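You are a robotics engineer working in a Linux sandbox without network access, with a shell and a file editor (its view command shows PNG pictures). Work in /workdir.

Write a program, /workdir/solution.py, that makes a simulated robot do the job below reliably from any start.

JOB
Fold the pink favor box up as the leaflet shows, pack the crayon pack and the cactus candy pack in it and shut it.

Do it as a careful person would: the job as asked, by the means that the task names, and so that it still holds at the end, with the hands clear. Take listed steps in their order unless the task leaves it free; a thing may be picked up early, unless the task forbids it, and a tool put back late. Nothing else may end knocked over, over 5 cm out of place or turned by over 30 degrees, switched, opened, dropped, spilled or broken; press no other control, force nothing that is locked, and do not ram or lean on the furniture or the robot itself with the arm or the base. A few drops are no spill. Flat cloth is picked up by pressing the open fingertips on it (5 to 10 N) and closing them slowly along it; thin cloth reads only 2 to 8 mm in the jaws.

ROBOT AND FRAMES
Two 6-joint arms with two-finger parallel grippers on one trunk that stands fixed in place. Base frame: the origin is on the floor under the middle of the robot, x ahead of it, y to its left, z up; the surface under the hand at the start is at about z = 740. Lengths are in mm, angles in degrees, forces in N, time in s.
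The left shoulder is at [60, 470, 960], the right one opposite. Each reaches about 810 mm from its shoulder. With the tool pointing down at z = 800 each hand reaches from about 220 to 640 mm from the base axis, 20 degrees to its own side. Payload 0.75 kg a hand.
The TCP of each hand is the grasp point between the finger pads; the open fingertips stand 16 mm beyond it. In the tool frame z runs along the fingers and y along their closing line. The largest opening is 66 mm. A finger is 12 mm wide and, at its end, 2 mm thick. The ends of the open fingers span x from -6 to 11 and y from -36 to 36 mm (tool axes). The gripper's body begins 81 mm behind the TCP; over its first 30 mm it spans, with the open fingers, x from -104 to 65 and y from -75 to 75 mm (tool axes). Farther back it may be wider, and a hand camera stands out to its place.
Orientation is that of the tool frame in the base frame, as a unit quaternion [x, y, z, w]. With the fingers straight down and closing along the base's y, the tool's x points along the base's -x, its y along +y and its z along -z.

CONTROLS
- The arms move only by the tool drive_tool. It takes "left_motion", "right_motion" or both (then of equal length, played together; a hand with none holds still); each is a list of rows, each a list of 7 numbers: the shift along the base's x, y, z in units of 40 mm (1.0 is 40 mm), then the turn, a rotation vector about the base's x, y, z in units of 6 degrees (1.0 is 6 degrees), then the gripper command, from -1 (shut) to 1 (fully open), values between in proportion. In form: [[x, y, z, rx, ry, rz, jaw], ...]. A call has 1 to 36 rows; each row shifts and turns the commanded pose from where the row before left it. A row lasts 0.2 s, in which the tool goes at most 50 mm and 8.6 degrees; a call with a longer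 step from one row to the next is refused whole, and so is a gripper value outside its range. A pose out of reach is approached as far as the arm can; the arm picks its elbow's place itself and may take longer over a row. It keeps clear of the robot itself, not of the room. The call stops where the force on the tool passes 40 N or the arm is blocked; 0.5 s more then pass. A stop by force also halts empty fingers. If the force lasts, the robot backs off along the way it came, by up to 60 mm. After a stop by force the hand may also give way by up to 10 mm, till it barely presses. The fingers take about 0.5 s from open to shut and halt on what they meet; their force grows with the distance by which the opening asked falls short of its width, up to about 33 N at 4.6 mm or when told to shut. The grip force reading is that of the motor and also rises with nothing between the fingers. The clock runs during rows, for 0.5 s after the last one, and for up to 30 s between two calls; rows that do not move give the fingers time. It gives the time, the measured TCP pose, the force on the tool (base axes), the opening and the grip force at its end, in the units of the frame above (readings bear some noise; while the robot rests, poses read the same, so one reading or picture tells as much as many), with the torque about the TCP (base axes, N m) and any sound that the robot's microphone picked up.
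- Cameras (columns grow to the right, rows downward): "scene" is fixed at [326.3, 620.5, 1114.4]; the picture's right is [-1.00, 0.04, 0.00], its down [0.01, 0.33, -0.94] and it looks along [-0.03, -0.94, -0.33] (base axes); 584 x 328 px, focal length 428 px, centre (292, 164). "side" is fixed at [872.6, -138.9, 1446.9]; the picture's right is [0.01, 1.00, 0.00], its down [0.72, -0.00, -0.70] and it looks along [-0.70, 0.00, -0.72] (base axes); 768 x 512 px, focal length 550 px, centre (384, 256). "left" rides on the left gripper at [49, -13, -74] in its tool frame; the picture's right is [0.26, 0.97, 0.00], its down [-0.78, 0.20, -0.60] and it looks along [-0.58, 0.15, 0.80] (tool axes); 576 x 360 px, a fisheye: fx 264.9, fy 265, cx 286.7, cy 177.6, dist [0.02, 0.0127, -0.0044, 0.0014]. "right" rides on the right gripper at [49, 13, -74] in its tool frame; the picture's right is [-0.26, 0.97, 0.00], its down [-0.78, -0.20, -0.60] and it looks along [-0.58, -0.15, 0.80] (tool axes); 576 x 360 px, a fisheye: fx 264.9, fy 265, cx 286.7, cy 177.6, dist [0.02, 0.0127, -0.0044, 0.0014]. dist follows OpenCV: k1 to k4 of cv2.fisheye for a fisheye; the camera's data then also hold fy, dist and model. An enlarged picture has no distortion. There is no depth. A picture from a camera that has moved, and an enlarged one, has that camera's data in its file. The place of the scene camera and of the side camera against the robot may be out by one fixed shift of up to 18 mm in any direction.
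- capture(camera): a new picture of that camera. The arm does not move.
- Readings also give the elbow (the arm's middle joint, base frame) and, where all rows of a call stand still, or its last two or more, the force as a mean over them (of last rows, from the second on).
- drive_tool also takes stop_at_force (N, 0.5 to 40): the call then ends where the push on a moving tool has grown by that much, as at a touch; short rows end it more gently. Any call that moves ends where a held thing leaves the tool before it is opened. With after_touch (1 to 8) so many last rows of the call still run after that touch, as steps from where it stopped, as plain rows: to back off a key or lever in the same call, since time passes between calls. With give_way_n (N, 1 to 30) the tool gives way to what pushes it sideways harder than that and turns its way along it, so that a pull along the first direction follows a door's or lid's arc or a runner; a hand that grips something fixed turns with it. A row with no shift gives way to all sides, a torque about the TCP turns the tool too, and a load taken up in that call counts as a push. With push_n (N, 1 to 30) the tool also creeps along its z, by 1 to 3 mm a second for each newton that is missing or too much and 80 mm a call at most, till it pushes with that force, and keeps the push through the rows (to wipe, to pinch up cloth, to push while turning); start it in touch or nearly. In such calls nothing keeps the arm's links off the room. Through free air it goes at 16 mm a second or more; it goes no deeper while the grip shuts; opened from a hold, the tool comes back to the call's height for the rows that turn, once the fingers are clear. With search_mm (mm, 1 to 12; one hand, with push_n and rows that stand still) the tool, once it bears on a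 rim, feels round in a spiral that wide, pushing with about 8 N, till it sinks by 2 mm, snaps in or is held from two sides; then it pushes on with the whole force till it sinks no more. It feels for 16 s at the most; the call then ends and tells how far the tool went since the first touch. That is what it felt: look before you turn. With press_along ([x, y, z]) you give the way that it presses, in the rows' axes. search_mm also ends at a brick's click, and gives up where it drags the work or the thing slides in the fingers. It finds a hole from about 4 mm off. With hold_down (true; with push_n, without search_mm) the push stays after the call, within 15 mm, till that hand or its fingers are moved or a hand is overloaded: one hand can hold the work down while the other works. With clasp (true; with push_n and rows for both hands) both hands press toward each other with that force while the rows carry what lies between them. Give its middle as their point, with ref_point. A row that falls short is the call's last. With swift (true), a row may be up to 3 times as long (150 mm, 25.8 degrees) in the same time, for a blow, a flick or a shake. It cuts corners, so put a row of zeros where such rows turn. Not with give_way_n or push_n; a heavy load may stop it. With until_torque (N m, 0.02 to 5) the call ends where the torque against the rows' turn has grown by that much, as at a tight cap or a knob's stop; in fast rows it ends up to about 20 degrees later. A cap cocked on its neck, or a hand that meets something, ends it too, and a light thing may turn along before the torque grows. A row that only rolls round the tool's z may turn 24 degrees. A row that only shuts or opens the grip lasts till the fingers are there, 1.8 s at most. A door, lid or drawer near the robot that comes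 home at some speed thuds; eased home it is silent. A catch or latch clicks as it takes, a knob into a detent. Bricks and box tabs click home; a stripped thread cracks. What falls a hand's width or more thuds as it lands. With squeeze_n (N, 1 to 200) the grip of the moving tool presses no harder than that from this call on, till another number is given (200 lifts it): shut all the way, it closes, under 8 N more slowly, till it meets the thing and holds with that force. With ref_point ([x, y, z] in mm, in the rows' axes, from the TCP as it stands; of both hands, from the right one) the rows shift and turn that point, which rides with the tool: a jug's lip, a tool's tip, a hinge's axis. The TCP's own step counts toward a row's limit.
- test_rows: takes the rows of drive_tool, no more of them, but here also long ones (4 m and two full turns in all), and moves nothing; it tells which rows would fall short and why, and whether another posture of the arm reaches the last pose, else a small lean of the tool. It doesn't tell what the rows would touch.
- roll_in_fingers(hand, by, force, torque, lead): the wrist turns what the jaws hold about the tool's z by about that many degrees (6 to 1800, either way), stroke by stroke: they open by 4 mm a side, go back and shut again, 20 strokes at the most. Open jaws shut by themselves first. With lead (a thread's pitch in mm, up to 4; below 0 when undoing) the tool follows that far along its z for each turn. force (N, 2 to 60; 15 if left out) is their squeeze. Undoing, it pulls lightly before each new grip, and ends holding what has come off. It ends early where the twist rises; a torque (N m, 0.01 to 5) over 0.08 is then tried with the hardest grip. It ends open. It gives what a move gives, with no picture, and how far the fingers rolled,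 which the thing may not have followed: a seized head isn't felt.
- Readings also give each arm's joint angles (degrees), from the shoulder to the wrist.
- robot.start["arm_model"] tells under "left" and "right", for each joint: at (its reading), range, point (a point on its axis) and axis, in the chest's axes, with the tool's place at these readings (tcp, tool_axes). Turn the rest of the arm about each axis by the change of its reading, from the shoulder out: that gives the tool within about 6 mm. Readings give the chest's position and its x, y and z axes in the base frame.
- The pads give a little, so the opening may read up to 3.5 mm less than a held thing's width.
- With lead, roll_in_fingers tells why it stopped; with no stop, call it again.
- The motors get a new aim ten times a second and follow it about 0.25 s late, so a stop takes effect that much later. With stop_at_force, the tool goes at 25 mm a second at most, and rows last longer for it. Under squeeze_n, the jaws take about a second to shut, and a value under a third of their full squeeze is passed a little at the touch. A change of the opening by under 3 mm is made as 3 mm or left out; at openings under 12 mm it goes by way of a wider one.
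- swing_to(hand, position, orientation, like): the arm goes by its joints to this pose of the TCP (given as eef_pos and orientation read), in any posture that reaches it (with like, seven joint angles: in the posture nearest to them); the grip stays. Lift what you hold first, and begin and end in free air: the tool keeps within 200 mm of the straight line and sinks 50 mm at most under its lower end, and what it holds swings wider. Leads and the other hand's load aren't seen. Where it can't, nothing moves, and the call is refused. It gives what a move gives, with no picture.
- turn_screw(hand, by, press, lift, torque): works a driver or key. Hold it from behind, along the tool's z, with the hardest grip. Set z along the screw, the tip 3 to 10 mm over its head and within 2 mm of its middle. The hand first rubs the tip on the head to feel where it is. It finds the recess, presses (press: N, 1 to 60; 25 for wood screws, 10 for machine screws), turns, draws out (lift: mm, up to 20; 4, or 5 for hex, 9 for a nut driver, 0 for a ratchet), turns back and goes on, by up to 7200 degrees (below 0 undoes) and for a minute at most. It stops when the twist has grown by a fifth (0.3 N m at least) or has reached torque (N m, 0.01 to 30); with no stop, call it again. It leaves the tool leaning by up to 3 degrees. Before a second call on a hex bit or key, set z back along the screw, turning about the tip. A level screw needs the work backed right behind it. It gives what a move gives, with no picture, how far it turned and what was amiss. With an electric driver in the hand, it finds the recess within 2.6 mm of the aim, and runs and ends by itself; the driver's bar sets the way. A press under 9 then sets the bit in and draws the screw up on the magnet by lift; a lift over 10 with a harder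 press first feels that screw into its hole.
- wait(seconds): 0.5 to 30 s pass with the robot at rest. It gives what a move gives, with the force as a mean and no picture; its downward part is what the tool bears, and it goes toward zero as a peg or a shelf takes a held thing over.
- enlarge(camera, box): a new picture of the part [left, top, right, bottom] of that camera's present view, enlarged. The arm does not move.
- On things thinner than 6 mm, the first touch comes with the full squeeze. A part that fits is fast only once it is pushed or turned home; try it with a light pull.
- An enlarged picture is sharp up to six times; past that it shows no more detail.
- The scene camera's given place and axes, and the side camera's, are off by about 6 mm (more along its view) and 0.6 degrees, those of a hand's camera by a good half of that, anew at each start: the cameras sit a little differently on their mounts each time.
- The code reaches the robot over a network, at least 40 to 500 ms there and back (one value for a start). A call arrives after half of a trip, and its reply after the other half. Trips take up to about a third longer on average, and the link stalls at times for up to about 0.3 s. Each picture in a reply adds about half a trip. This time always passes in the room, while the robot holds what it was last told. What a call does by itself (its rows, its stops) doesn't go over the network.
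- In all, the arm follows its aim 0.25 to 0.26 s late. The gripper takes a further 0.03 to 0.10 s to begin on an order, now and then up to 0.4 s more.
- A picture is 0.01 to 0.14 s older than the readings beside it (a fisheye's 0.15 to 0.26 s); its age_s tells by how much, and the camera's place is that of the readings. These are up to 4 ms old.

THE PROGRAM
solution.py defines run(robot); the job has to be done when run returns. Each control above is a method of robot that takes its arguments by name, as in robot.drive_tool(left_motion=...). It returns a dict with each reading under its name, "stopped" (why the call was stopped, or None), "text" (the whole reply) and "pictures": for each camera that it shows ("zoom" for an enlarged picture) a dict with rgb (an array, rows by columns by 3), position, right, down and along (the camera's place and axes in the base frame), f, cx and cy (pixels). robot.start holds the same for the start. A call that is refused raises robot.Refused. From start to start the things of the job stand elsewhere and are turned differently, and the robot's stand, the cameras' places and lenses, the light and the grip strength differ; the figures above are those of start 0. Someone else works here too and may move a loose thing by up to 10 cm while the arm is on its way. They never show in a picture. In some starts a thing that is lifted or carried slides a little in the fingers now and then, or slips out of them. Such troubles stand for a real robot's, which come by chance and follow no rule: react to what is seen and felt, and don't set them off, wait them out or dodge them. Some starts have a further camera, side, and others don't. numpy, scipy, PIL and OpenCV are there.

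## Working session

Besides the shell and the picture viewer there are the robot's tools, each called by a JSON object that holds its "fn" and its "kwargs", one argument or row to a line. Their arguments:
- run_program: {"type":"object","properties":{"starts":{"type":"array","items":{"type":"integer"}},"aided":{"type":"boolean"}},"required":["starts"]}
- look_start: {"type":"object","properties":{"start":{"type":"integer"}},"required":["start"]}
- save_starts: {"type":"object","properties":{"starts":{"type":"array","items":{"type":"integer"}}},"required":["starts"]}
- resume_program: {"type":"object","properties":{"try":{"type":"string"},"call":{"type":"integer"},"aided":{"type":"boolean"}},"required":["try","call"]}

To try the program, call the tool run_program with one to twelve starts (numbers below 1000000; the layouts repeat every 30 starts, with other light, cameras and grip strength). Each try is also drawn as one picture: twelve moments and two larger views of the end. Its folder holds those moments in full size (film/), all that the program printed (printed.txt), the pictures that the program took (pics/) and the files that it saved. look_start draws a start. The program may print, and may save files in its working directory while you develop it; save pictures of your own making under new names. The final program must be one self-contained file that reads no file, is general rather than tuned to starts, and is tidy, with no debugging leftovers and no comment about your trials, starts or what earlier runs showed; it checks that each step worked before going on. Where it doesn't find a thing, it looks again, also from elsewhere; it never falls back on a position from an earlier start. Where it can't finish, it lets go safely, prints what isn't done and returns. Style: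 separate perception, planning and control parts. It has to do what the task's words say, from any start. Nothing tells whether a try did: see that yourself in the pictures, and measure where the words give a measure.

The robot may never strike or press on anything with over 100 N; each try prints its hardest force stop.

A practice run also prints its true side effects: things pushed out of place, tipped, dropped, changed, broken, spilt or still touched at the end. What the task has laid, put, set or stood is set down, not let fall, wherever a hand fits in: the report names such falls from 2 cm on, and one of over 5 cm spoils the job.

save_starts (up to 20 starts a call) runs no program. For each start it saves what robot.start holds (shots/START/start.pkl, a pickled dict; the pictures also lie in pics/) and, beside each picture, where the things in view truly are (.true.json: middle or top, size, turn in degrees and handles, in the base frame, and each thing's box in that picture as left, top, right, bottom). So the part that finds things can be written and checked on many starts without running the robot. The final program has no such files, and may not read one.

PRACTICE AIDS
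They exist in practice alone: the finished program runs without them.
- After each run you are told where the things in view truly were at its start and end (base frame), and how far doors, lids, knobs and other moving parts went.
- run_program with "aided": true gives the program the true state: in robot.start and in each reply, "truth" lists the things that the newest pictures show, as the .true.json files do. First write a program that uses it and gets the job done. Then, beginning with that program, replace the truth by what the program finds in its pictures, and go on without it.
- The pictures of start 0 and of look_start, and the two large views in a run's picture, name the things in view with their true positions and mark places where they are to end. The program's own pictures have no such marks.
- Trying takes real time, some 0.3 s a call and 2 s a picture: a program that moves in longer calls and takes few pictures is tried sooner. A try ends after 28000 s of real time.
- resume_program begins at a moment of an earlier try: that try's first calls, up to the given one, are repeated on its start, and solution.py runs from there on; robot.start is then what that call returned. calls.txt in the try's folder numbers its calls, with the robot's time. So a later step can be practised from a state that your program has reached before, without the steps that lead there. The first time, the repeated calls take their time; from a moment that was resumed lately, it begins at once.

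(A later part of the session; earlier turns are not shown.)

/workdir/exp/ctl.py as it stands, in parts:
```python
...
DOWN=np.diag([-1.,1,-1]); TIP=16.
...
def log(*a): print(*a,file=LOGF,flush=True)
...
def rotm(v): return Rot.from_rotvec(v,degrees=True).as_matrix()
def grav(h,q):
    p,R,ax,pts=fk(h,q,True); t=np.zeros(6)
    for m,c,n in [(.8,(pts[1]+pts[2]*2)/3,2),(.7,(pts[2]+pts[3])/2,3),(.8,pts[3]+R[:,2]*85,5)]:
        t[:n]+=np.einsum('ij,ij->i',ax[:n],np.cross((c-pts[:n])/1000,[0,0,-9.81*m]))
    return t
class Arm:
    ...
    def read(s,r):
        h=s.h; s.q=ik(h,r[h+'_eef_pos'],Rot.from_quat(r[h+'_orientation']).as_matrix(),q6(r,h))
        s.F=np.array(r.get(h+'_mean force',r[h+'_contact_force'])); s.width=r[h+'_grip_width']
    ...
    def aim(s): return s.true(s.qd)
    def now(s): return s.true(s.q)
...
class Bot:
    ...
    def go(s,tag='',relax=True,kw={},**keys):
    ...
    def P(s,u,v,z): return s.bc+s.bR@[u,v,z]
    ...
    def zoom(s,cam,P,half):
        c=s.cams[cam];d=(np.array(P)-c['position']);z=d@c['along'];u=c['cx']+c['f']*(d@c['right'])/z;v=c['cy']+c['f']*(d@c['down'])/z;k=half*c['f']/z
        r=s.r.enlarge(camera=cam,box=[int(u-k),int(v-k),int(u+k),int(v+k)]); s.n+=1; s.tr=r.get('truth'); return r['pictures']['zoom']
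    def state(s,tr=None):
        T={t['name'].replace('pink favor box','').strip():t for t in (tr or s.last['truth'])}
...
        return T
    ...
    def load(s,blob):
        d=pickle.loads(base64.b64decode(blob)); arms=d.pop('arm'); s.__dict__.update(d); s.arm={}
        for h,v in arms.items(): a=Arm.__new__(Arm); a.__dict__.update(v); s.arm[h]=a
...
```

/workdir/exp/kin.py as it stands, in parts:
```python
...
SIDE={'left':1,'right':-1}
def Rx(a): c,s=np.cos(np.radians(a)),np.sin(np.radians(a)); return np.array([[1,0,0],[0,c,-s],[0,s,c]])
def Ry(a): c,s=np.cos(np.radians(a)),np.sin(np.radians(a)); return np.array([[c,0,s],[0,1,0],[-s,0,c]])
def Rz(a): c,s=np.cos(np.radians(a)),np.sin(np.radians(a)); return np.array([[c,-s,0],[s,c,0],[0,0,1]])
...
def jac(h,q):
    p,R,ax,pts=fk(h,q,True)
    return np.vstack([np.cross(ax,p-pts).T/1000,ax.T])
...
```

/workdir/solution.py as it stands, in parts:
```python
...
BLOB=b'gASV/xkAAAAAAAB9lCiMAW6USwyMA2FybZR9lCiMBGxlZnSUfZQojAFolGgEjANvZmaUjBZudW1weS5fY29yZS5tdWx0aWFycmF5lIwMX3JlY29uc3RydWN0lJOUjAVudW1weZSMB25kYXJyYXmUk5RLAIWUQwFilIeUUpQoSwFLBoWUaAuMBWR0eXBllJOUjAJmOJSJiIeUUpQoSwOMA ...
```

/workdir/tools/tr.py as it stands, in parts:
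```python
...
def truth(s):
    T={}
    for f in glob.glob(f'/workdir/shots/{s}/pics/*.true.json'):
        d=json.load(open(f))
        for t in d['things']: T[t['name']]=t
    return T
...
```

```bash
cd /workdir && cat exp/kin.py exp/vis.py exp/ctl.py
```

```text
import numpy as np
from scipy.spatial.transform import Rotation as Rot
SIDE={'left':1,'right':-1}
def Rx(a): c,s=np.cos(np.radians(a)),np.sin(np.radians(a)); return np.array([[1,0,0],[0,c,-s],[0,s,c]])
def Ry(a): c,s=np.cos(np.radians(a)),np.sin(np.radians(a)); return np.array([[c,0,s],[0,1,0],[-s,0,c]])
def Rz(a): c,s=np.cos(np.radians(a)),np.sin(np.radians(a)); return np.array([[c,-s,0],[s,c,0],[0,0,1]])
UP=np.array([60,0,300.]); FORE=300.; HAND=199.7
def fk(h,q,full=False):
    s=-SIDE[h]
    p0=np.array([60,470*SIDE[h],960.])
    R1=Rz(s*q[0]); R2=R1@Ry(q[1]); pe=p0+R2@UP
    R3=R2@Ry(q[2]); pw=pe+R3[:,2]*FORE
    R4=R3@Rz(s*q[3]); R5=R4@Ry(q[4]); R6=R5@Rz(s*q[5]); p=pw+R6[:,2]*HAND
    if full:
        ax=np.array([[0,0,s],R1[:,1],R1[:,1],s*R3[:,2],R4[:,1],s*R5[:,2]]); pts=np.array([p0,p0,pe,pw,pw,pw])
        return p,R6,ax,pts
    return p,R6
def jac(h,q):
    p,R,ax,pts=fk(h,q,True)
    return np.vstack([np.cross(ax,p-pts).T/1000,ax.T])
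def ik(h,p,R,like):
    s=-SIDE[h]
    w=np.array(p)-R[:,2]*HAND-[60,470*SIDE[h],960.]
    a=np.degrees(np.arctan2(w[1],w[0])); r=np.hypot(w[0],w[1]); d=np.linalg.norm(w); L=np.linalg.norm(UP); o=np.degrees(np.arctan2(60,300))
    b=np.degrees(np.arccos(np.clip((L*L+d*d-FORE**2)/(2*L*d),-1,1)))
    e=np.degrees(np.arccos(np.clip((d*d-L*L-FORE**2)/(2*L*FORE),-1,1)))
    q1=np.degrees(np.arctan2(r,w[2]))-b-o; q2=e+o
    M=(Rz(a)@Ry(q1+q2)).T@R
    best=None
    for f in (1,-1):
        q4=f*np.degrees(np.arccos(np.clip(M[2,2],-1,1)))
        q3=np.degrees(np.arctan2(f*M[1,2],f*M[0,2])); q5=np.degrees(np.arctan2(f*M[2,1],-f*M[2,0]))
        q=np.array([s*a,q1,q2,s*q3,q4,s*q5])
        if best is None or np.abs(q-like).sum()<np.abs(best-like).sum(): best=q
    return best
def q6(r,h): return np.delete(np.array(r[h+'_joint angles']),2)
import cv2, numpy as np
from scipy.optimize import least_squares
from scipy.ndimage import map_coordinates
from scipy.spatial.transform import Rotation as Rot
HALF=[(-100.3,0),(-101.7,5.3),(-105.5,9.1),(-110.7,10.5),(-110.7,85.3),(-108.4,85.3),(-106.8,112),(-92.6,137),(-63,137),(-59,133.2),(-57.6,133.2),(-57.6,143.3),(-53.6,143.3),(-50.7,202.5),(-41,202.5),(-38.5,205.5),(-20.8,205.5),(-17.8,202.5),
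      (17.8,202.5),(20.8,205.5),(38.5,205.5),(41,202.5),(50.7,202.5),(53.6,143.3),(57.6,143.3),(57.6,133.2),(59,133.2),(63,137),(92.6,137),(106.8,112),(108.4,85.3),(112,85.3),(112,78),(113,78),(114.6,84.7),(118.2,91.8),(125.3,100.2),(133.5,107.4),(144.8,114.8),(158.3,122.6),(196.7,122.6),(213.3,78),(221,78),(221,72.2),(247,72.2),(254.2,71),(261.8,65.8),(266.4,58.7),(267.9,51)]
OUTLINE=np.array(HALF+[(u,-v) for u,v in HALF[:0:-1]])
def _sdf():
    S=4;m=np.zeros((700*S,700*S),np.uint8)
    cv2.fillPoly(m,[np.round(((OUTLINE+[270,350])*S)*16).astype(np.int32)],1,shift=4)
    return (cv2.distanceTransform(1-m,cv2.DIST_L2,5)-cv2.distanceTransform(m,cv2.DIST_L2,5))/S+.1
SDF=_sdf()
def sdf(uv): return map_coordinates(SDF,[(uv[:,1]+350)*4,(uv[:,0]+270)*4],order=1,mode='nearest')
def rays(c,px):
    x=(px[:,0]+.5-c['cx'])/c['f'];y=(px[:,1]+.5-c['cy'])/c.get('fy',c['f'])
    if c.get('model')=='fisheye':
        rd=np.hypot(x,y)+1e-9;t=rd.copy();k=c['dist']
        for _ in range(6): t=rd/(1+k[0]*t**2+k[1]*t**4+k[2]*t**6+k[3]*t**8)
        return np.c_[x/rd*np.sin(t),y/rd*np.sin(t),np.cos(t)]
    d=np.c_[x,y,np.ones_like(x)];return d/np.linalg.norm(d,axis=1)[:,None]
def pix(c,d):
    if c.get('model')=='fisheye':
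        r=np.hypot(d[:,0],d[:,1])+1e-9;t=np.arctan2(r,d[:,2]);k=c['dist'];s=t*(1+k[0]*t**2+k[1]*t**4+k[2]*t**6+k[3]*t**8)/r
    else: s=1/d[:,2]
    return np.c_[c['cx']+c['f']*d[:,0]*s-.5,c['cy']+c.get('fy',c['f'])*d[:,1]*s-.5]
def camR(c):
    U,_,V=np.linalg.svd(np.array([c['right'],c['down'],c['along']]).T);return U@V
def classes(rgb):
    f=cv2.GaussianBlur(rgb.astype('f4'),(0,0),.7)+4
    rg=np.log(f[...,0]/f[...,1]);bg=np.log(f[...,2]/f[...,1])
    pink=(rg>.1)&(bg>-.08)&(f[...,0]>75)
    teal=(rg<-.25)&(bg>-.2)&(f[...,1]>50)
    return f,pink,teal
def edge_points(rgb):
    f,pink,teal=classes(rgb);k=np.ones((7,7),'u1')
    near=cv2.dilate(cv2.erode(pink.astype('u1'),np.ones((2,2),'u1')),k)&cv2.dilate(cv2.erode(teal.astype('u1'),np.ones((2,2),'u1')),k)
    r=f[...,0];gx=cv2.Sobel(r,-1,1,0)/8;gy=cv2.Sobel(r,-1,0,1)/8;g=np.hypot(gx,gy)
    y,x=np.nonzero(near&(g>8));n=np.c_[gx[y,x],gy[y,x]]/g[y,x][:,None]
    a=map_coordinates(g,[y-n[:,1],x-n[:,0]],order=1);b=map_coordinates(g,[y+n[:,1],x+n[:,0]],order=1);m=g[y,x]
    ok=(m>=a)&(m>b)
    return (np.c_[x,y]+n*((a-b)/(2*(a+b-2*m)-1e-9))[:,None])[ok]
import pickle, base64, time
np.set_printoptions(precision=1, suppress=True, linewidth=200)
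DOWN=np.diag([-1.,1,-1]); TIP=16.
DATA=[]
LOGF=open('log.txt','w')
def log(*a): print(*a,file=LOGF,flush=True)
def f3(v): return ','.join(f'{x:.0f}' for x in v)
def rotv(R): return Rot.from_matrix(R).as_rotvec(degrees=True)
def rotm(v): return Rot.from_rotvec(v,degrees=True).as_matrix()
def grav(h,q):
    p,R,ax,pts=fk(h,q,True); t=np.zeros(6)
    for m,c,n in [(.8,(pts[1]+pts[2]*2)/3,2),(.7,(pts[2]+pts[3])/2,3),(.8,pts[3]+R[:,2]*85,5)]:
        t[:n]+=np.einsum('ij,ij->i',ax[:n],np.cross((c-pts[:n])/1000,[0,0,-9.81*m]))
    return t
class Arm:
    def __init__(s,h,r):
        s.h=h; s.off=np.zeros(6); s.sag=np.zeros(6); s.dead=np.array([.2,1.,.45,.2,.25,.3]); s.bias=np.zeros(6)
        s.read(r); s.cp,s.cR=fk(h,s.q); s.qd=s.q.copy(); s.w=66.; s.dir=np.zeros(6)
    f=np.zeros(3); stiff=np.array([120,330,300,30,55,20.])
    def read(s,r):
        h=s.h; s.q=ik(h,r[h+'_eef_pos'],Rot.from_quat(r[h+'_orientation']).as_matrix(),q6(r,h))
        s.F=np.array(r.get(h+'_mean force',r[h+'_contact_force'])); s.width=r[h+'_grip_width']
    def true(s,q):
        p,R=fk(s.h,q+s.off+s.sag*grav(s.h,q)); return p+TIP*R[:,2],R
    def solve(s,p,R,like):
        q=ik(s.h,p-TIP*R[:,2],R,like+s.off)-s.off; return q-s.sag*grav(s.h,q)
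    def aim(s): return s.true(s.qd)
    def now(s): return s.true(s.q)
    def expand(s,keys):
        p0,R0=s.aim(); w0=s.w; f0=s.f; out=[]
        for k in keys:
            p=np.array(k.get('p',p0),float);R=k.get('R',R0);w=k.get('w',w0);v=k.get('v',150);f=np.array(k.get('f',f0),float)
            rv=rotv(R@R0.T); n=k.get('n') or int(max(1,np.ceil(np.linalg.norm(p-p0)/(v*.2)),np.ceil(np.linalg.norm(rv)/6.5)))
            out+=[(p0+(p-p0)*i/n,rotm(rv*i/n)@R0,w,f0+(f-f0)*i/n) for i in range(1,n+1)]; p0,R0,w0,f0=p,R,w,f
        return out
    def row(s,t):
        if t is None: s.dir*=0
        elif t!='keep':
            q=s.solve(t[0],t[1],s.qd); d=q-s.qd; s.dir=np.clip(s.dir*.7+d/.1,-1,1); s.qd=q; s.w=t[2]; s.f=t[3]
        p,R=fk(s.h,s.qd+s.dead*s.dir+s.bias+np.degrees(jac(s.h,s.qd)[:3].T@s.f/s.stiff))
        a=np.round((p-s.cp)/40,2); b=np.round(rotv(R@s.cR.T)/6,2)
        s.cp=s.cp+a*40; s.cR=rotm(b*6)@s.cR
        return [float(x) for x in (*a,*b,round(float(np.clip(s.w/33-1,-1,1)),2))]
class Bot:
    def __init__(s,robot):
        s.r=robot; s.last=robot.start; s.n=0
        if 'left_eef_pos' in s.last: s.arm={h:Arm(h,s.last) for h in SIDE}
    def go(s,tag='',relax=True,kw={},**keys):
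        P={h:s.arm[h].expand(k) for h,k in keys.items()}; n=max(map(len,P.values()))
        for h in P: P[h]+=['keep']*2+[None]*(n-len(P[h])+relax)
        n=len(P[h])
        for i in range(0,n,36):
            s.last=r=s.r.drive_tool(**{h+'_motion':[s.arm[h].row(t) for t in P[h][i:i+36]] for h in P},**kw); s.n+=1
            for a in s.arm.values(): a.read(r); DATA.append((a.h,a.h in P,tag,a.q,ik(a.h,a.cp,a.cR,a.q),a.F,r[a.h+'_torque']))
            pickle.dump(DATA,open('data.pkl','wb'))
            ex={k:v for k,v in r.items() if v and not k.startswith(('left_','right_','chest','time','text','truth','stops so','stopped in')) and 'allow' not in k}
            if ex: log('  !!',ex)
            if r['stopped'] or any('reach' in k for k in ex):
                for h in P:
                    a=s.arm[h]; a.cp,a.cR=fk(h,a.q); a.qd=a.q.copy(); a.dir*=0; a.f=np.zeros(3)
                break
        for h in P:
            a=s.arm[h];p,R=a.now();pd,Rd=a.aim()
            if tag: log(f'#{s.n} {tag} {h[0]}',f3(s.tobox(p)),'e',f3((p-pd)@s.bR),'F',f3(a.F@s.bR),'w',a.width)
        return r
    def tobox(s,p): return (p-s.bc)@s.bR
    def P(s,u,v,z): return s.bc+s.bR@[u,v,z]
    def cap(s,cam):
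        r=s.r.capture(camera=cam); s.n+=1; s.tr=r.get('truth'); return r['pictures'][cam]
    def zoom(s,cam,P,half):
        c=s.cams[cam];d=(np.array(P)-c['position']);z=d@c['along'];u=c['cx']+c['f']*(d@c['right'])/z;v=c['cy']+c['f']*(d@c['down'])/z;k=half*c['f']/z
        r=s.r.enlarge(camera=cam,box=[int(u-k),int(v-k),int(u+k),int(v+k)]); s.n+=1; s.tr=r.get('truth'); return r['pictures']['zoom']
    def state(s,tr=None):
        T={t['name'].replace('pink favor box','').strip():t for t in (tr or s.last['truth'])}
        log('    ',f3([*T['']['centre'],T['']['yaw']+90,T['']['tilt']]) if '' in T else '',' '.join(f"{''.join(w[0] for w in n.split())}={t['now']:.0f}" for n,t in sorted(T.items()) if abs(t.get('now',0))>.6))
        return T
    def save(s,name):
        pickle.dump({k:({h:a.__dict__ for h,a in v.items()} if k=='arm' else v) for k,v in s.__dict__.items() if k not in('r','last')},open(name+'.pkl','wb')); log('SAVED',name,'call',s.n)
    def load(s,blob):
        d=pickle.loads(base64.b64decode(blob)); arms=d.pop('arm'); s.__dict__.update(d); s.arm={}
        for h,v in arms.items(): a=Arm.__new__(Arm); a.__dict__.update(v); s.arm[h]=a
def K(p=None,R=None,w=None,v=None,n=None,f=None): return {k:x for k,x in dict(p=p,R=R,w=w,v=v,n=n,f=f).items() if x is not None}
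```

```bash
cd /workdir && cat exp/e3.py exp/e4.py exp/e5.py tools/mk.py tools/mont.py tools/tr.py; ls runs/011_start19 runs/011_start19/pics pics
```

```text
def run(robot):
    b=Bot(robot); b.cams={k:{a:x for a,x in c.items() if a!='rgb'} for k,c in robot.start['pictures'].items()}
    L,Rr=b.arm['left'],b.arm['right']
    L.off=np.array([.43,.95,-1.45,-1.69,1.03,4.14]);L.sag=np.array([0,.07,.16,-.5,-1.3,0])
    Rr.off=np.array([.08,1.89,-2.27,-1.73,3.71,2.49]);Rr.sag=np.array([0,-.07,.1,-.4,-.2,0])
    b.bc=np.array([346,-61.7,740]);b.bR=Rz(-20.5)
    b.state()
    R=b.bR@Rz(90)@DOWN
    b.go('over',right=[K(b.P(30,0,40),R,66)],left=[K([340,250,900],DOWN,0)])
    for z in (10,5,0,-5,-10,-15):
        b.go('down',right=[K(b.P(30,0,z),v=30)],relax=False)
    b.zoom('scene',b.P(30,0,10),60)
    b.bc=np.array([335,0,740.]);b.bR=Rz(0)
    b.go('drag',right=[K(b.P(30,0,-15),Rz(90)@DOWN,v=30)]); b.state()
    b.cap('side');T=b.state(b.tr)
    b.go('up',right=[K(b.P(30,0,30),v=60)])
    b.cap('side');T=b.state(b.tr)
    b.bc=np.array(T['']['centre'][:2]+[740.]);b.bR=Rz(T['']['yaw']+90)
    b.save('flat')
    b.go('hold',right=[K(b.P(0,-50,30),b.bR@Rx(20)@Rz(90)@DOWN),K(b.P(0,-50,-15),v=40)])
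    RL=b.bR@Rx(-45)@DOWN
    b.go('appr',left=[K(b.P(0,220,30),RL,0)])
    b.go('down',left=[K(b.P(0,220,-6),v=30)])
    b.save('edge')
    b.zoom('side',b.P(0,205,10),40)
    for v in (205,200,195,190):
        b.go('in',left=[K(b.P(0,v,-6),v=20)]); b.state()
    b.zoom('side',b.P(0,205,10),40)
    b.cap('side')
    for z in (0,5,10,20,30):
        b.go('up',left=[K(b.P(0,190,z),v=20)]); b.state()
    b.zoom('side',b.P(0,170,10),80)
def rebox(b):
    T=b.state(); b.bc=np.array(T['']['centre'][:2]+[740.]);b.bR=Rz(T['']['yaw']+90)
def run(robot):
    b=Bot(robot); b.load(BLOB)
    b.go('',right=[K(b.P(0,-200,120),DOWN)])
    b.go('hold',left=[K(b.P(0,20,60),b.bR@Rx(-20)@Rz(-90)@DOWN,66),K(b.P(0,20,-12),v=40)])
    b.zoom('side',b.P(0,-120,0),110)
    Z=np.array([0,0,1.])
    for mode,tilt,push in (('f',20,18),('f',40,18),('f',55,18),('c',20,26),('c',40,26),('c',55,26)):
        b.go('',right=[K(n=1)]); rebox(b); V=b.bR[:,1]
        log('TEST',mode,tilt,push)
        R=b.bR@Rx(tilt)@DOWN; o=R[:,1]*33
        b.go('down',right=[K(b.P(0,-210,25)+o,R,66),K(b.P(0,-210,-5)+o,v=30)])
        p=b.arm['right'].now()[0]
        if mode=='f':
            b.go('in',right=[K(p,n=1),K(p+V*(7.5+push),v=20)],relax=False); b.state()
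            b.zoom('side',b.P(0,-200,0),25)
            b.go('up',right=[K(p+V*(7.5+push)+12*Z,v=20)]); b.state()
        else:
            h=b.arm['left'].aim()[0]
            b.go('in',left=[K(h-V*(7.5+push),v=20)],relax=False); b.state()
            b.zoom('side',b.P(0,-200,0),25)
            b.go('up',right=[K(p+V*3+12*Z,v=20)]); b.state()
        b.go('',right=[K(p-V*20+12*Z,v=40)])
        if mode=='c': b.go('',left=[K(h,v=20)])
def rebox(b):
    T=b.state(); b.bc=np.array(T['']['centre'][:2]+[740.]);b.bR=Rz(T['']['yaw']+90)
def run(robot):
    b=Bot(robot); b.load(BLOB); Z=np.array([0,0,1.])
    b.go('',right=[K(b.P(0,-200,120),DOWN)])
    b.go('hold',left=[K(b.P(55,40,60),b.bR@Rx(-25)@Rz(-90)@DOWN,66),K(b.P(55,40,-22),v=40)])
    b.zoom('side',b.P(0,-120,0),110)
    def arc(u,hv,r,a): return b.P(u,hv-r*np.cos(np.radians(a))-3*np.sin(np.radians(a)),r*np.sin(np.radians(a))-2*np.cos(np.radians(a)))+o
    for u,ev,hv,rr in ((80,-137,-85,38),(0,-202.5,-88.3,45)):
        b.go('',right=[K(n=1)]); rebox(b); V=b.bR[:,1]
        R=b.bR@Rx(20)@DOWN; o=R[:,1]*33+V*5
        b.go('down',right=[K(b.P(u,ev-8,90)+o,R,66),K(b.P(u,ev-8,20)+o),K(b.P(u,ev-8,-5)+o,v=30)])
        p=b.arm['right'].now()[0]
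        b.go('in',right=[K(p,n=1),K(p+V*17,v=20)],relax=False); b.state()
        p=b.arm['right'].now()[0]; a0=0
        for th in (15,30,45):
            b.go('lift',right=[K(p+52*(V*(1-np.cos(a))+Z*np.sin(a)),n=1,f=6*(V*np.cos(a)-Z*np.sin(a))+Z) for a in np.radians(np.arange(a0,th+1,3))],relax=False); b.state(); a0=th
        b.zoom('side',b.P(u,ev,0),50)
        b.go('out',right=[K(p+45*Z,f=0*Z,v=40)]); rebox(b)
        R=b.bR@Rx(50)@DOWN; o=R[:,1]*33+V*5
        b.go('down',right=[K(b.P(u,ev-6,20)+o,R),K(b.P(u,ev-6,-4)+o,v=30)])
        p=b.arm['right'].now()[0]
        b.go('in',right=[K(p,n=1),K(p+V*26,v=20)],relax=False); T=b.state()
        if max(t.get('now',0) for t in T.values())<2: return
        for th in (30,60,90,120,150,170):
            b.go('',right=[K(arc(u,hv,rr,a),v=60) for a in range(10,th+1,10)]); log(th); b.state()
            b.go('',right=[K(arc(u,hv,rr,a),v=100) for a in range(th-20,9,-20)]); b.state()
            if th in (120,170):
                b.last=robot.wait(seconds=10); b.n+=1; b.state()
        b.zoom('side',b.P(0,-90,0),90)
        b.go('',right=[K(b.P(u,-200,20)+o)])
import sys,base64
src=''.join(open(f'/workdir/exp/{n}.py').read()+'\n' for n in ('kin','vis','ctl',sys.argv[1]))
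blob=base64.b64encode(open(sys.argv[2],'rb').read()) if len(sys.argv)>2 else None
open('/workdir/solution.py','w').write(src+f'\nBLOB={blob!r}\n')
compile(src,'s','exec')
import sys
from PIL import Image, ImageDraw
def mont(files, out, cols=3, w=None, labels=True):
    ims=[Image.open(f).convert('RGB') for f in files]
    if w: ims=[i.resize((w,int(i.height*w/i.width)),Image.LANCZOS) for i in ims]
    W=max(i.width for i in ims);H=max(i.height for i in ims)
    rows=(len(ims)+cols-1)//cols
    m=Image.new('RGB',(W*cols,H*rows))
    d=ImageDraw.Draw(m)
    for k,i in enumerate(ims):
        m.paste(i,((k%cols)*W,(k//cols)*H))
        if labels: d.text(((k%cols)*W+2,(k//cols)*H+2),'/'.join(files[k].split('/')[-3:]),fill=(255,255,0))
    m.save(out)
if __name__=='__main__':
    out=sys.argv[1];cols=int(sys.argv[2]);w=int(sys.argv[3])
    mont(sys.argv[4:],out,cols,w or None)
import json,pickle,glob
def truth(s):
    T={}
    for f in glob.glob(f'/workdir/shots/{s}/pics/*.true.json'):
        d=json.load(open(f))
        for t in d['things']: T[t['name']]=t
    return T
def start(s): return pickle.load(open(f'/workdir/shots/{s}/start.pkl','rb'))
pics:

runs/011_start19:
calls.txt
data.pkl
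film
film.png
log.txt
pics
printed.txt
solution.py

runs/011_start19/pics:
017_side.json
017_side.png
021_zoom.json
021_zoom.png
030_zoom.json
030_zoom.png
```

View /workdir/start0/pics/000_side.png

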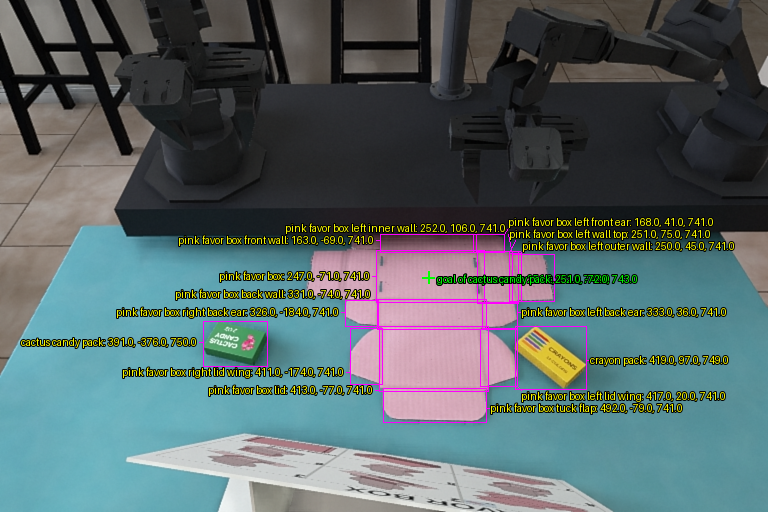

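```bash
cd /workdir && cat runs/010_start19/log.txt | head -70; cat runs/011_start19/log.txt | head -50; python3 tools/mont.py tmp/m.png 3 500 runs/010_start19/pics/*zoom.png runs/011_start19/pics/*zoom.png; python3 -c "
import sys;sys.path.insert(0,'tools')
from tr import *
for n,t in truth(19).items(): print({k:v for k,v in t.items() if k!='box'})"
```

```text
#14 hold l 58,37,-1 e 3,-3,21 F -2,3,19 w 65.5
     355,5,741,-15,0 
#17 down r 76,-113,9 e -4,-4,3 F -4,-6,4 w 66.1
#18 in r 79,-103,8 e 2,-12,-1 F -8,-25,19 w 66.1
     355,5,741,-15,0 
#19 lift r 79,-103,14 e 2,-15,-13 F 1,-10,-7 w 66.1
     355,5,741,-15,0 rbe=7
#20 out r 73,-117,22 e -3,-4,-6 F -0,-0,-2 w 66.1
     355,5,741,-15,0 
#21 down r 79,-118,26 e -1,-2,4 F -1,-1,4 w 65.2
#22 in r 86,-102,26 e 7,-9,-0 F -3,-19,14 w 66.1
     362,9,741,-12,0 
#14 hold l 57,37,-1 e 2,-3,21 F -6,5,19 w 65.8
     355,7,741,-15,0 
#17 down r 76,-114,9 e -4,-5,3 F -4,-8,11 w 66.1
#18 in r 77,-105,9 e 1,-8,-0 F -6,-16,14 w 66.1
     355,6,741,-15,0 
#19 lift r 72,-102,19 e -5,2,-4 F -1,-2,-6 w 66.1
     355,6,741,-15,0 rbe=1
#20 lift r 71,-97,30 e -6,1,-5 F -0,-2,-7 w 66.1
     355,6,741,-15,0 rbe=1
#21 lift r 71,-91,39 e -7,-2,-6 F -1,-3,-6 w 66.1
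     355,6,741,-15,0 rbe=1
#23 out r 76,-109,49 e -1,-4,-5 F 5,7,-2 w 66.1
     355,6,741,-15,0 rbe=1
#24 down r 79,-119,26 e -1,-2,4 F -3,-2,5 w 65.2
#25 in r 86,-103,26 e 7,-10,-0 F -4,-20,14 w 66.1
     361,11,741,-13,0 
{'name': 'pink favor box', 'centre': [346.0, -62.0, 741.0], 'size': [176.0, 113.0, 3.0], 'yaw': -110.0, 'tilt': 0, 'foot_top_z': [740.0, 743.0]}
{'name': 'crayon pack', 'centre': [344.0, 274.0, 749.0], 'size': [92.0, 46.0, 18.0], 'yaw': 87.0, 'tilt': 0, 'foot_top_z': [740.0, 758.0]}
{'name': 'pink favor box inside', 'top': [349.0, -63.0, 743.0], 'size': [132.0, 86.0], 'yaw': -110.0}
{'name': 'cactus candy pack', 'centre': [588.0, -273.0, 750.0], 'size': [80.0, 50.0, 20.0], 'yaw': 172.0, 'tilt': 0, 'foot_top_z': [740.0, 760.0]}
{'name': 'pink favor box left inner wall', 'centre': [408.0, 104.0, 741.0], 'handles': [[414.0, 122.0, 741.0]], 'moves': 'turns', 'axis': [0.94, -0.35, 0.0], 'pivot': [398.0, 79.0, 741.0], 'now': 0.0, 'shut_open': [90.0, 0.0]}
{'name': 'pink favor box left wall top', 'centre': [397.0, 76.0, 741.0], 'moves': 'turns', 'axis': [0.94, -0.35, 0.0], 'pivot': [396.0, 72.0, 741.0], 'now': 0.0, 'shut_open': [90.0, 0.0]}
{'name': 'pink favor box left outer wall', 'centre': [386.0, 47.0, 741.0], 'moves': 'turns', 'axis': [0.94, -0.35, 0.0], 'pivot': [377.0, 21.0, 741.0], 'now': -0.0, 'shut_open': [90.0, 0.0]}
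{'name': 'pink favor box left front ear', 'centre': [307.0, 70.0, 741.0], 'handles': [[317.0, 87.0, 741.0]], 'moves': 'turns', 'axis': [0.94, -0.35, 0.0], 'pivot': [296.0, 47.0, 741.0], 'now': -0.0, 'shut_open': [90.0, 0.0]}
{'name': 'pink favor box left back ear', 'centre': [462.0, 12.0, 741.0], 'handles': [[465.0, 32.0, 741.0]], 'moves': 'turns', 'axis': [0.94, -0.35, 0.0], 'pivot': [455.0, -12.0, 741.0], 'now': 0.0, 'shut_open': [90.0, 0.0]}
{'name': 'pink favor box right outer wall', 'centre': [305.0, -170.0, 741.0], 'moves': 'turns', 'axis': [-0.94, 0.35, 0.0], 'pivot': [315.0, -145.0, 741.0], 'now': -0.0, 'shut_open': [90.0, 0.0]}
{'name': 'pink favor box right wall top', 'centre': [294.0, -199.0, 741.0], 'moves': 'turns', 'axis': [-0.94, 0.35, 0.0], 'pivot': [296.0, -196.0, 741.0], 'now': 0.0, 'shut_open': [90.0, 0.0]}
{'name': 'pink favor box right back ear', 'centre': [385.0, -194.0, 741.0], 'handles': [[374.0, -211.0, 741.0]], 'moves': 'turns', 'axis': [-0.94, 0.35, 0.0], 'pivot': [395.0, -171.0, 741.0], 'now': 0.0, 'shut_open': [90.0, 0.0]}
{'name': 'pink favor box right inner wall', 'centre': [284.0, -228.0, 741.0], 'handles': [[277.0, -246.0, 741.0]], 'moves': 'turns', 'axis': [-0.94, 0.35, 0.0], 'pivot': [293.0, -202.0, 741.0], 'now': 0.0, 'shut_open': [90.0, 0.0]}
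{'name': 'pink favor box right front ear', 'centre': [230.0, -136.0, 741.0], 'handles': [[227.0, -155.0, 741.0]], 'moves': 'turns', 'axis': [-0.94, 0.35, 0.0], 'pivot': [237.0, -112.0, 741.0], 'now': -0.0, 'shut_open': [90.0, 0.0]}
{'name': 'pink favor box back wall', 'centre': [425.0, -91.0, 741.0], 'moves': 'turns', 'axis': [-0.35, -0.94, 0.0], 'pivot': [399.0, -82.0, 741.0], 'now': -0.0, 'shut_open': [90.0, 0.0]}
{'name': 'pink favor box front wall', 'centre': [267.0, -32.0, 741.0], 'moves': 'turns', 'axis': [0.35, 0.94, 0.0], 'pivot': [293.0, -42.0, 741.0], 'now': 0.0, 'shut_open': [90.0, 0.0]}
```

View /workdir/tmp/m.png

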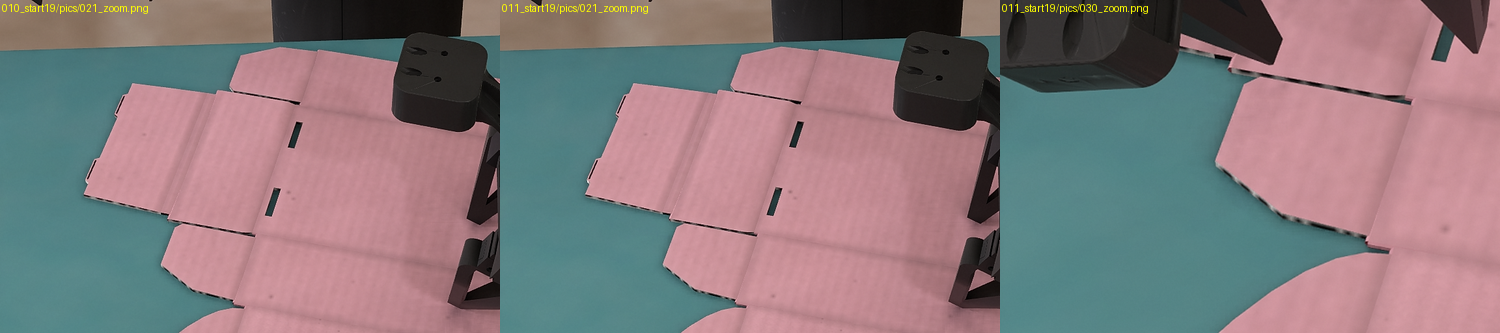

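```bash
cd /workdir && ls runs/*/data.pkl && cat > tmp/stiff.py <<'E'
import sys,glob,pickle,os
os.chdir('/workdir/tmp')
exec(open('../exp/kin.py').read()); exec(open('../exp/ctl.py').read())
np.set_printoptions(precision=2,suppress=True,linewidth=200)
for f in sorted(glob.glob('../runs/*/data.pkl'))[-2:]:
    D=pickle.load(open(f,'rb'))
    for h,act,tag,q,qs,F,T in D:
        if not act: continue
        tau=jac(h,q).T@np.r_[F,T]
        print(h[0],tag.ljust(5),qs-q,-tau,grav(h,q)[1:5])
E
python3 tmp/stiff.py
```

```text
runs/011_start19/data.pkl
r       [-0.1   0.64 -0.75  0.06  0.04 -0.37] [ 0.15  0.1   0.89  0.02  0.33 -0.01] [ 5.1   2.85 -0.01  0.04]
l hold  [ 0.45  1.95  0.23 -1.28 -2.27  0.57] [ 0.19  8.92  2.77 -0.82 -1.14 -0.09] [ 8.18  2.91 -0.22  0.03]
r       [-0.11  0.69 -0.88  0.08  0.28 -0.39] [ 0.27 -0.34  0.17  0.09  0.16 -0.02] [ 5.09  2.85 -0.01  0.04]
r down  [ 0.07  1.1  -1.46 -0.28  0.01 -0.52] [ 0.41  2.77 -1.52  0.14 -1.58 -0.13] [ 6.77  2.49 -0.08  0.16]
r in    [ 0.63  1.69 -1.72  0.32  0.5  -0.13] [ 1.48  2.93 -3.66  0.57 -2.42 -0.02] [ 6.9   2.54 -0.08  0.17]
r lift  [ 0.12 -1.23 -1.56 -0.08  0.94  0.13] [ 0.05 -3.22 -2.25  0.27 -0.44  0.06] [ 6.84  2.58 -0.08  0.18]
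r lift  [-0.01 -1.2  -1.57  0.05  1.2  -0.43] [ 0.38 -3.36 -2.39  0.2  -0.43 -0.05] [ 6.85  2.67 -0.08  0.18]
r lift  [ 0.13 -0.75 -1.7  -0.19  0.97 -0.02] [ 0.34 -3.17 -2.68  0.22 -0.58 -0.06] [ 6.9   2.75 -0.09  0.18]
r out   [ 0.15 -0.19 -0.89 -0.53  0.72  0.56] [ 0.64 -0.04  2.45 -0.15  1.27 -0.06] [ 6.67  2.74 -0.09  0.18]
r down  [ 0.14  0.81 -1.   -1.3  -0.44  0.94] [-0.7   1.8  -0.04  0.03 -0.68 -0.04] [ 6.04  1.79 -0.13 -0.42]
r in    [ 1.26  1.66 -1.83 -1.8   0.05  2.04] [ 3.23  2.94 -3.71  0.58  0.48  0.07] [ 6.26  1.94 -0.13 -0.4 ]
```

```bash
cd /workdir && cat > exp/e6.py <<'E'
def rebox(b):
    T=b.state(); b.bc=np.array(T['']['centre'][:2]+[740.]);b.bR=Rz(T['']['yaw']+90)
def run(robot):
    b=Bot(robot); b.load(BLOB); Z=np.array([0,0,1.])
    b.go('',right=[K(b.P(0,-200,120),DOWN)])
    rng=np.random.default_rng(0)
    for i in range(8):
        c={h:(np.array([rng.uniform(280,480),SIDE[h]*rng.uniform(120,260),rng.uniform(810,900)]),Rx(-SIDE[h]*rng.uniform(0,50))@Ry(rng.uniform(-20,20))@DOWN) for h in SIDE}
        for j in range(4):
            b.go('',relax=False,**{h:[K(c[h][0]+rng.normal(0,8,3),rotm(rng.normal(0,3,3))@c[h][1])] for h in SIDE})
    b.go('',right=[K(b.P(0,-200,120),DOWN)])
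    b.go('hold',left=[K(b.P(0,40,60),b.bR@Rx(-25)@Rz(-90)@DOWN,66),K(b.P(0,40,-22),v=40)])
    b.zoom('side',b.P(0,-120,0),110)
    def arc(u,hv,r,a): return b.P(u,hv-r*np.cos(np.radians(a))-3*np.sin(np.radians(a)),r*np.sin(np.radians(a))-2*np.cos(np.radians(a)))+o
    for u,ev,hv,rr in ((80,-137,-85,38),(0,-202.5,-88.3,45)):
        b.go('',right=[K(n=1)]); rebox(b); V=b.bR[:,1]
        R=b.bR@Rx(20)@DOWN; o=R[:,1]*33+V*5
        b.go('down',right=[K(b.P(u,ev-8,90)+o,R,66),K(b.P(u,ev-8,20)+o),K(b.P(u,ev-8,-5)+o,v=30)])
        p=b.arm['right'].now()[0]
        b.go('in',right=[K(p,n=1),K(p+V*18,v=20)],relax=False); b.state()
        p=p+V*18; a0=0
        for th in (15,30,45,60):
            b.go('lift',right=[K(p+(hv-ev)*(V*(1-np.cos(a))+Z*np.sin(a)),n=1) for a in np.radians(np.arange(a0,th+1,3))],relax=False); b.state(); a0=th
        b.zoom('side',b.P(u,ev+30,20),70)
        p=b.arm['right'].aim()[0]
        b.go('out',right=[K(p+30*Z-10*V,v=40)]); rebox(b)
        R=b.bR@Rx(50)@DOWN; o=R[:,1]*33+V*5
        b.go('down',right=[K(b.P(u,ev-16,100)+o,R),K(b.P(u,ev-12,20)+o,R),K(b.P(u,ev-8,-4)+o,v=30)])
        p=b.arm['right'].now()[0]
        b.go('in',right=[K(p,n=1),K(p+V*26,v=20)],relax=False); T=b.state()
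        if max(t.get('now',0) for t in T.values())<2: continue
        for th in (30,60,90,120,150):
            b.go('',right=[K(arc(u,hv,rr,a),v=60) for a in range(10,th+1,10)]); log(th); b.state()
            b.go('',right=[K(arc(u,hv,rr,a),v=100) for a in range(th-20,9,-20)]); b.state()
            if th in (120,):
                b.last=robot.wait(seconds=10); b.n+=1; b.state()
        b.zoom('side',b.P(0,-90,0),90)
        b.go('',right=[K(b.P(u,-200,20)+o)])
E
python3 tools/mk.py e6 runs/005_start19/flat.pkl
```

```text
(no output)
```

{"fn": "resume_program", "kwargs": {
  "try": "005_start19",
  "call": 12,
  "aided": true
}}

```text
start 19: the program ran to its end; ended at 212 s after 84 calls; force stops 1, the hardest at 44 N; side effects: favor box is still touched; picture: runs/012_start19/film.png
truly, at the start (base frame, mm): pink favor box middle [346.0, -62.0, 741.0], turned -110.0 degrees; crayon pack middle [344.0, 274.0, 749.0], turned 87.0 degrees; pink favor box inside top [349.0, -63.0, 743.0], turned -110.0 degrees; cactus candy pack middle [588.0, -273.0, 750.0], turned 172.0 degrees; pink favor box left inner wall middle [408.0, 104.0, 741.0], turned to 0.0 degrees (shut 90.0, open 0.0); pink favor box left wall top middle [397.0, 76.0, 741.0], turned to 0.0 degrees (shut 90.0, open 0.0); pink favor box left outer wall middle [386.0, 47.0, 741.0], turned to -0.0 degrees (shut 90.0, open 0.0); pink favor box left front ear middle [307.0, 70.0, 741.0], turned to -0.0 degrees (shut 90.0, open 0.0); pink favor box left back ear middle [462.0, 12.0, 741.0], turned to 0.0 degrees (shut 90.0, open 0.0); pink favor box right outer wall middle [305.0, -170.0, 741.0], turned to -0.0 degrees (shut 90.0, open 0.0); pink favor box right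 wall top middle [294.0, -199.0, 741.0], turned to 0.0 degrees (shut 90.0, open 0.0); pink favor box right back ear middle [385.0, -194.0, 741.0], turned to 0.0 degrees (shut 90.0, open 0.0); pink favor box right inner wall middle [284.0, -228.0, 741.0], turned to 0.0 degrees (shut 90.0, open 0.0); pink favor box right front ear middle [230.0, -136.0, 741.0], turned to -0.0 degrees (shut 90.0, open 0.0); pink favor box back wall middle [425.0, -91.0, 741.0], turned to -0.0 degrees (shut 90.0, open 0.0); pink favor box front wall middle [267.0, -32.0, 741.0], turned to 0.0 degrees (shut 90.0, open 0.0)
truly, at the end (base frame, mm): pink favor box middle [375.0, 67.0, 741.0], turned -109.0 degrees; crayon pack middle [345.0, 280.0, 749.0], turned 91.0 degrees; pink favor box inside top [379.0, 66.0, 743.0], turned -109.0 degrees; cactus candy pack middle [588.0, -273.0, 750.0], turned 172.0 degrees; pink favor box front wall middle [296.0, 95.0, 742.0], turned to 0.0 degrees (shut 90.0, open 0.0); pink favor box back wall middle [455.0, 40.0, 741.0], turned to -0.0 degrees (shut 90.0, open 0.0); pink favor box right inner wall middle [317.0, -100.0, 742.0], turned to 0.0 degrees (shut 90.0, open 0.0); pink favor box right outer wall middle [337.0, -42.0, 742.0], turned to 0.0 degrees (shut 90.0, open 0.0); pink favor box right back ear middle [423.0, -46.0, 766.0], turned to 75.4 degrees (shut 90.0, open 0.0); pink favor box right wall top middle [327.0, -71.0, 742.0], turned to -0.0 degrees (shut 90.0, open 0.0); pink favor box right front ear middle [261.0, -9.0, 742.0], turned to 0.0 degrees (shut 90.0, open 0.0); pink favor box left outer wall middle [413.0, 177.0, 741.0], turned to -0.0 degrees (shut 90.0, open 0.0); pink favor box left front ear middle [333.0,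 198.0, 742.0], turned to 0.0 degrees (shut 90.0, open 0.0); pink favor box left back ear middle [489.0, 144.0, 742.0], turned to 0.0 degrees (shut 90.0, open 0.0); pink favor box left wall top middle [423.0, 206.0, 742.0], turned to 0.0 degrees (shut 90.0, open 0.0); pink favor box lid middle [532.0, 13.0, 741.0], turned to 0.0 degrees (shut 90.0, open 0.0)
truly, parts that move: pink favor box left inner wall turns from 90 (shut) to 0 (open) degrees: 0 at the start, 0 to 0 on the way, -0 at the end; pink favor box left wall top turns from 90 (shut) to 0 (open) degrees: 0 at the start, 0 to 0 on the way, 0 at the end; pink favor box left outer wall turns from 90 (shut) to 0 (open) degrees: -0 at the start, -0 to -0 on the way, -0 at the end; pink favor box left front ear turns from 90 (shut) to 0 (open) degrees: -0 at the start, -0 to -0 on the way, 0 at the end; pink favor box left back ear turns from 90 (shut) to 0 (open) degrees: 0 at the start, 0 to 0 on the way, 0 at the end; pink favor box right outer wall turns from 90 (shut) to 0 (open) degrees: -0 at the start, -0 to 6.8 on the way, 0 at the end; pink favor box right wall top turns from 90 (shut) to 0 (open) degrees: 0 at the start, -0.1 to 6.7 on the way, -0 at the end; pink favor box right back ear turns from 90 (shut) to 0 (open) degrees: 0 at the start, 0 to 155.1 on the way, 75.4 at the end
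```

```bash
cd /workdir; d=$(ls -d runs/*|tail -1); cat $d/log.txt; python3 tools/mont.py tmp/m.png 3 500 $d/pics/*zoom.png
```

```text
#47 hold l 3,36,0 e 3,-4,22 F -4,4,23 w 65.8
     354,6,741,-15,0 
#50 down r 76,-114,9 e -4,-5,3 F -2,-3,2 w 66.1
#51 in r 78,-104,9 e 1,-8,-1 F -6,-18,13 w 66.1
     355,6,741,-15,0 
#52 lift r 76,-104,14 e -1,-10,-8 F 1,-6,-7 w 66.1
     355,6,741,-15,0 rbe=6
#53 lift r 76,-101,25 e 0,-12,-10 F 1,-7,-5 w 66.1
     355,6,741,-15,0 rbe=18
#54 lift r 73,-86,39 e -4,-5,-8 F -1,-3,-6 w 66.1
     355,6,741,-15,0 rbe=4
#55 lift r 74,-75,50 e -3,-5,-5 F -6,-10,2 w 66.1
     355,6,741,-15,0 rbe=4
#57 out r 74,-84,77 e -3,-5,-7 F -1,0,-1 w 66.1
     355,6,741,-15,0 rbe=4
#58 down r 79,-120,26 e -1,-1,5 F -3,-5,8 w 65.5
#59 in r 79,-100,26 e 0,-6,-1 F -5,-10,9 w 65.8
     355,6,741,-15,0 rbe=11
30
     355,6,741,-15,0 rbe=24
     355,6,741,-15,0 rbe=10
60
     355,6,741,-15,0 rbe=46
     355,6,741,-15,0 rbe=21
90
     355,6,741,-15,0 rbe=78
     355,6,741,-15,0 rbe=39
120
     355,6,741,-15,0 rbe=116
     355,6,741,-15,0 rbe=59
     356,6,741,-15,0 rbe=59
150
     356,6,741,-15,0 rbe=155
     356,6,741,-15,0 rbe=81
     356,6,741,-15,0 rbe=75
#74 down r -1,-179,9 e -1,-4,3 F -2,-5,7 w 66.1
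#75 in r -3,-168,9 e -2,-7,-0 F -4,-13,9 w 66.1
     356,6,741,-15,0 rbe=75
#76 lift r -3,-165,36 e -2,-8,-3 F -1,-6,-7 w 66.1
     356,6,741,-15,0 rbe=75 riw=6 row=7 rwt=7
#77 lift r -2,-150,66 e -1,-4,-0 F -0,-2,-7 w 66.1
     356,6,741,-15,0 rbe=75 row=1
#78 lift r -4,-131,89 e -3,-3,-1 F -1,-1,-6 w 66.1
     356,6,741,-15,0 rbe=75 row=1
#79 lift r -4,-108,104 e -3,-4,-4 F -4,-10,0 w 66.1
     356,6,741,-15,0 rbe=75 row=1
#81 out r -2,-117,135 e -1,-3,-3 F 1,3,-0 w 66.1
     356,6,741,-15,0 rbe=75 row=1
#82 down r -2,-187,26 e -2,-3,4 F -4,-5,4 w 65.5
  !! {'stopped': 'stopped in row 9 (right hand): the force on the tool passed its limit at 44 N (the readings are from after the stop); the commanded pose is now the measured one'}
#83 in r -3,-173,26 e 0,0,0 F 0,1,3 w 66.1
     357,7,741,-14,0 rbe=75
30
     375,67,742,-19,0 rbe=75
     375,67,742,-19,0 rbe=75
60
     375,67,742,-19,0 rbe=75
     375,67,742,-19,0 rbe=75
90
     375,67,742,-19,0 rbe=75
     375,67,742,-19,0 rbe=75
120
     375,67,741,-19,0 rbe=75
     375,67,741,-19,0 rbe=75
     375,67,742,-19,0 rbe=75
150
     375,67,742,-19,0 rbe=75
     375,67,742,-19,0 rbe=75
```

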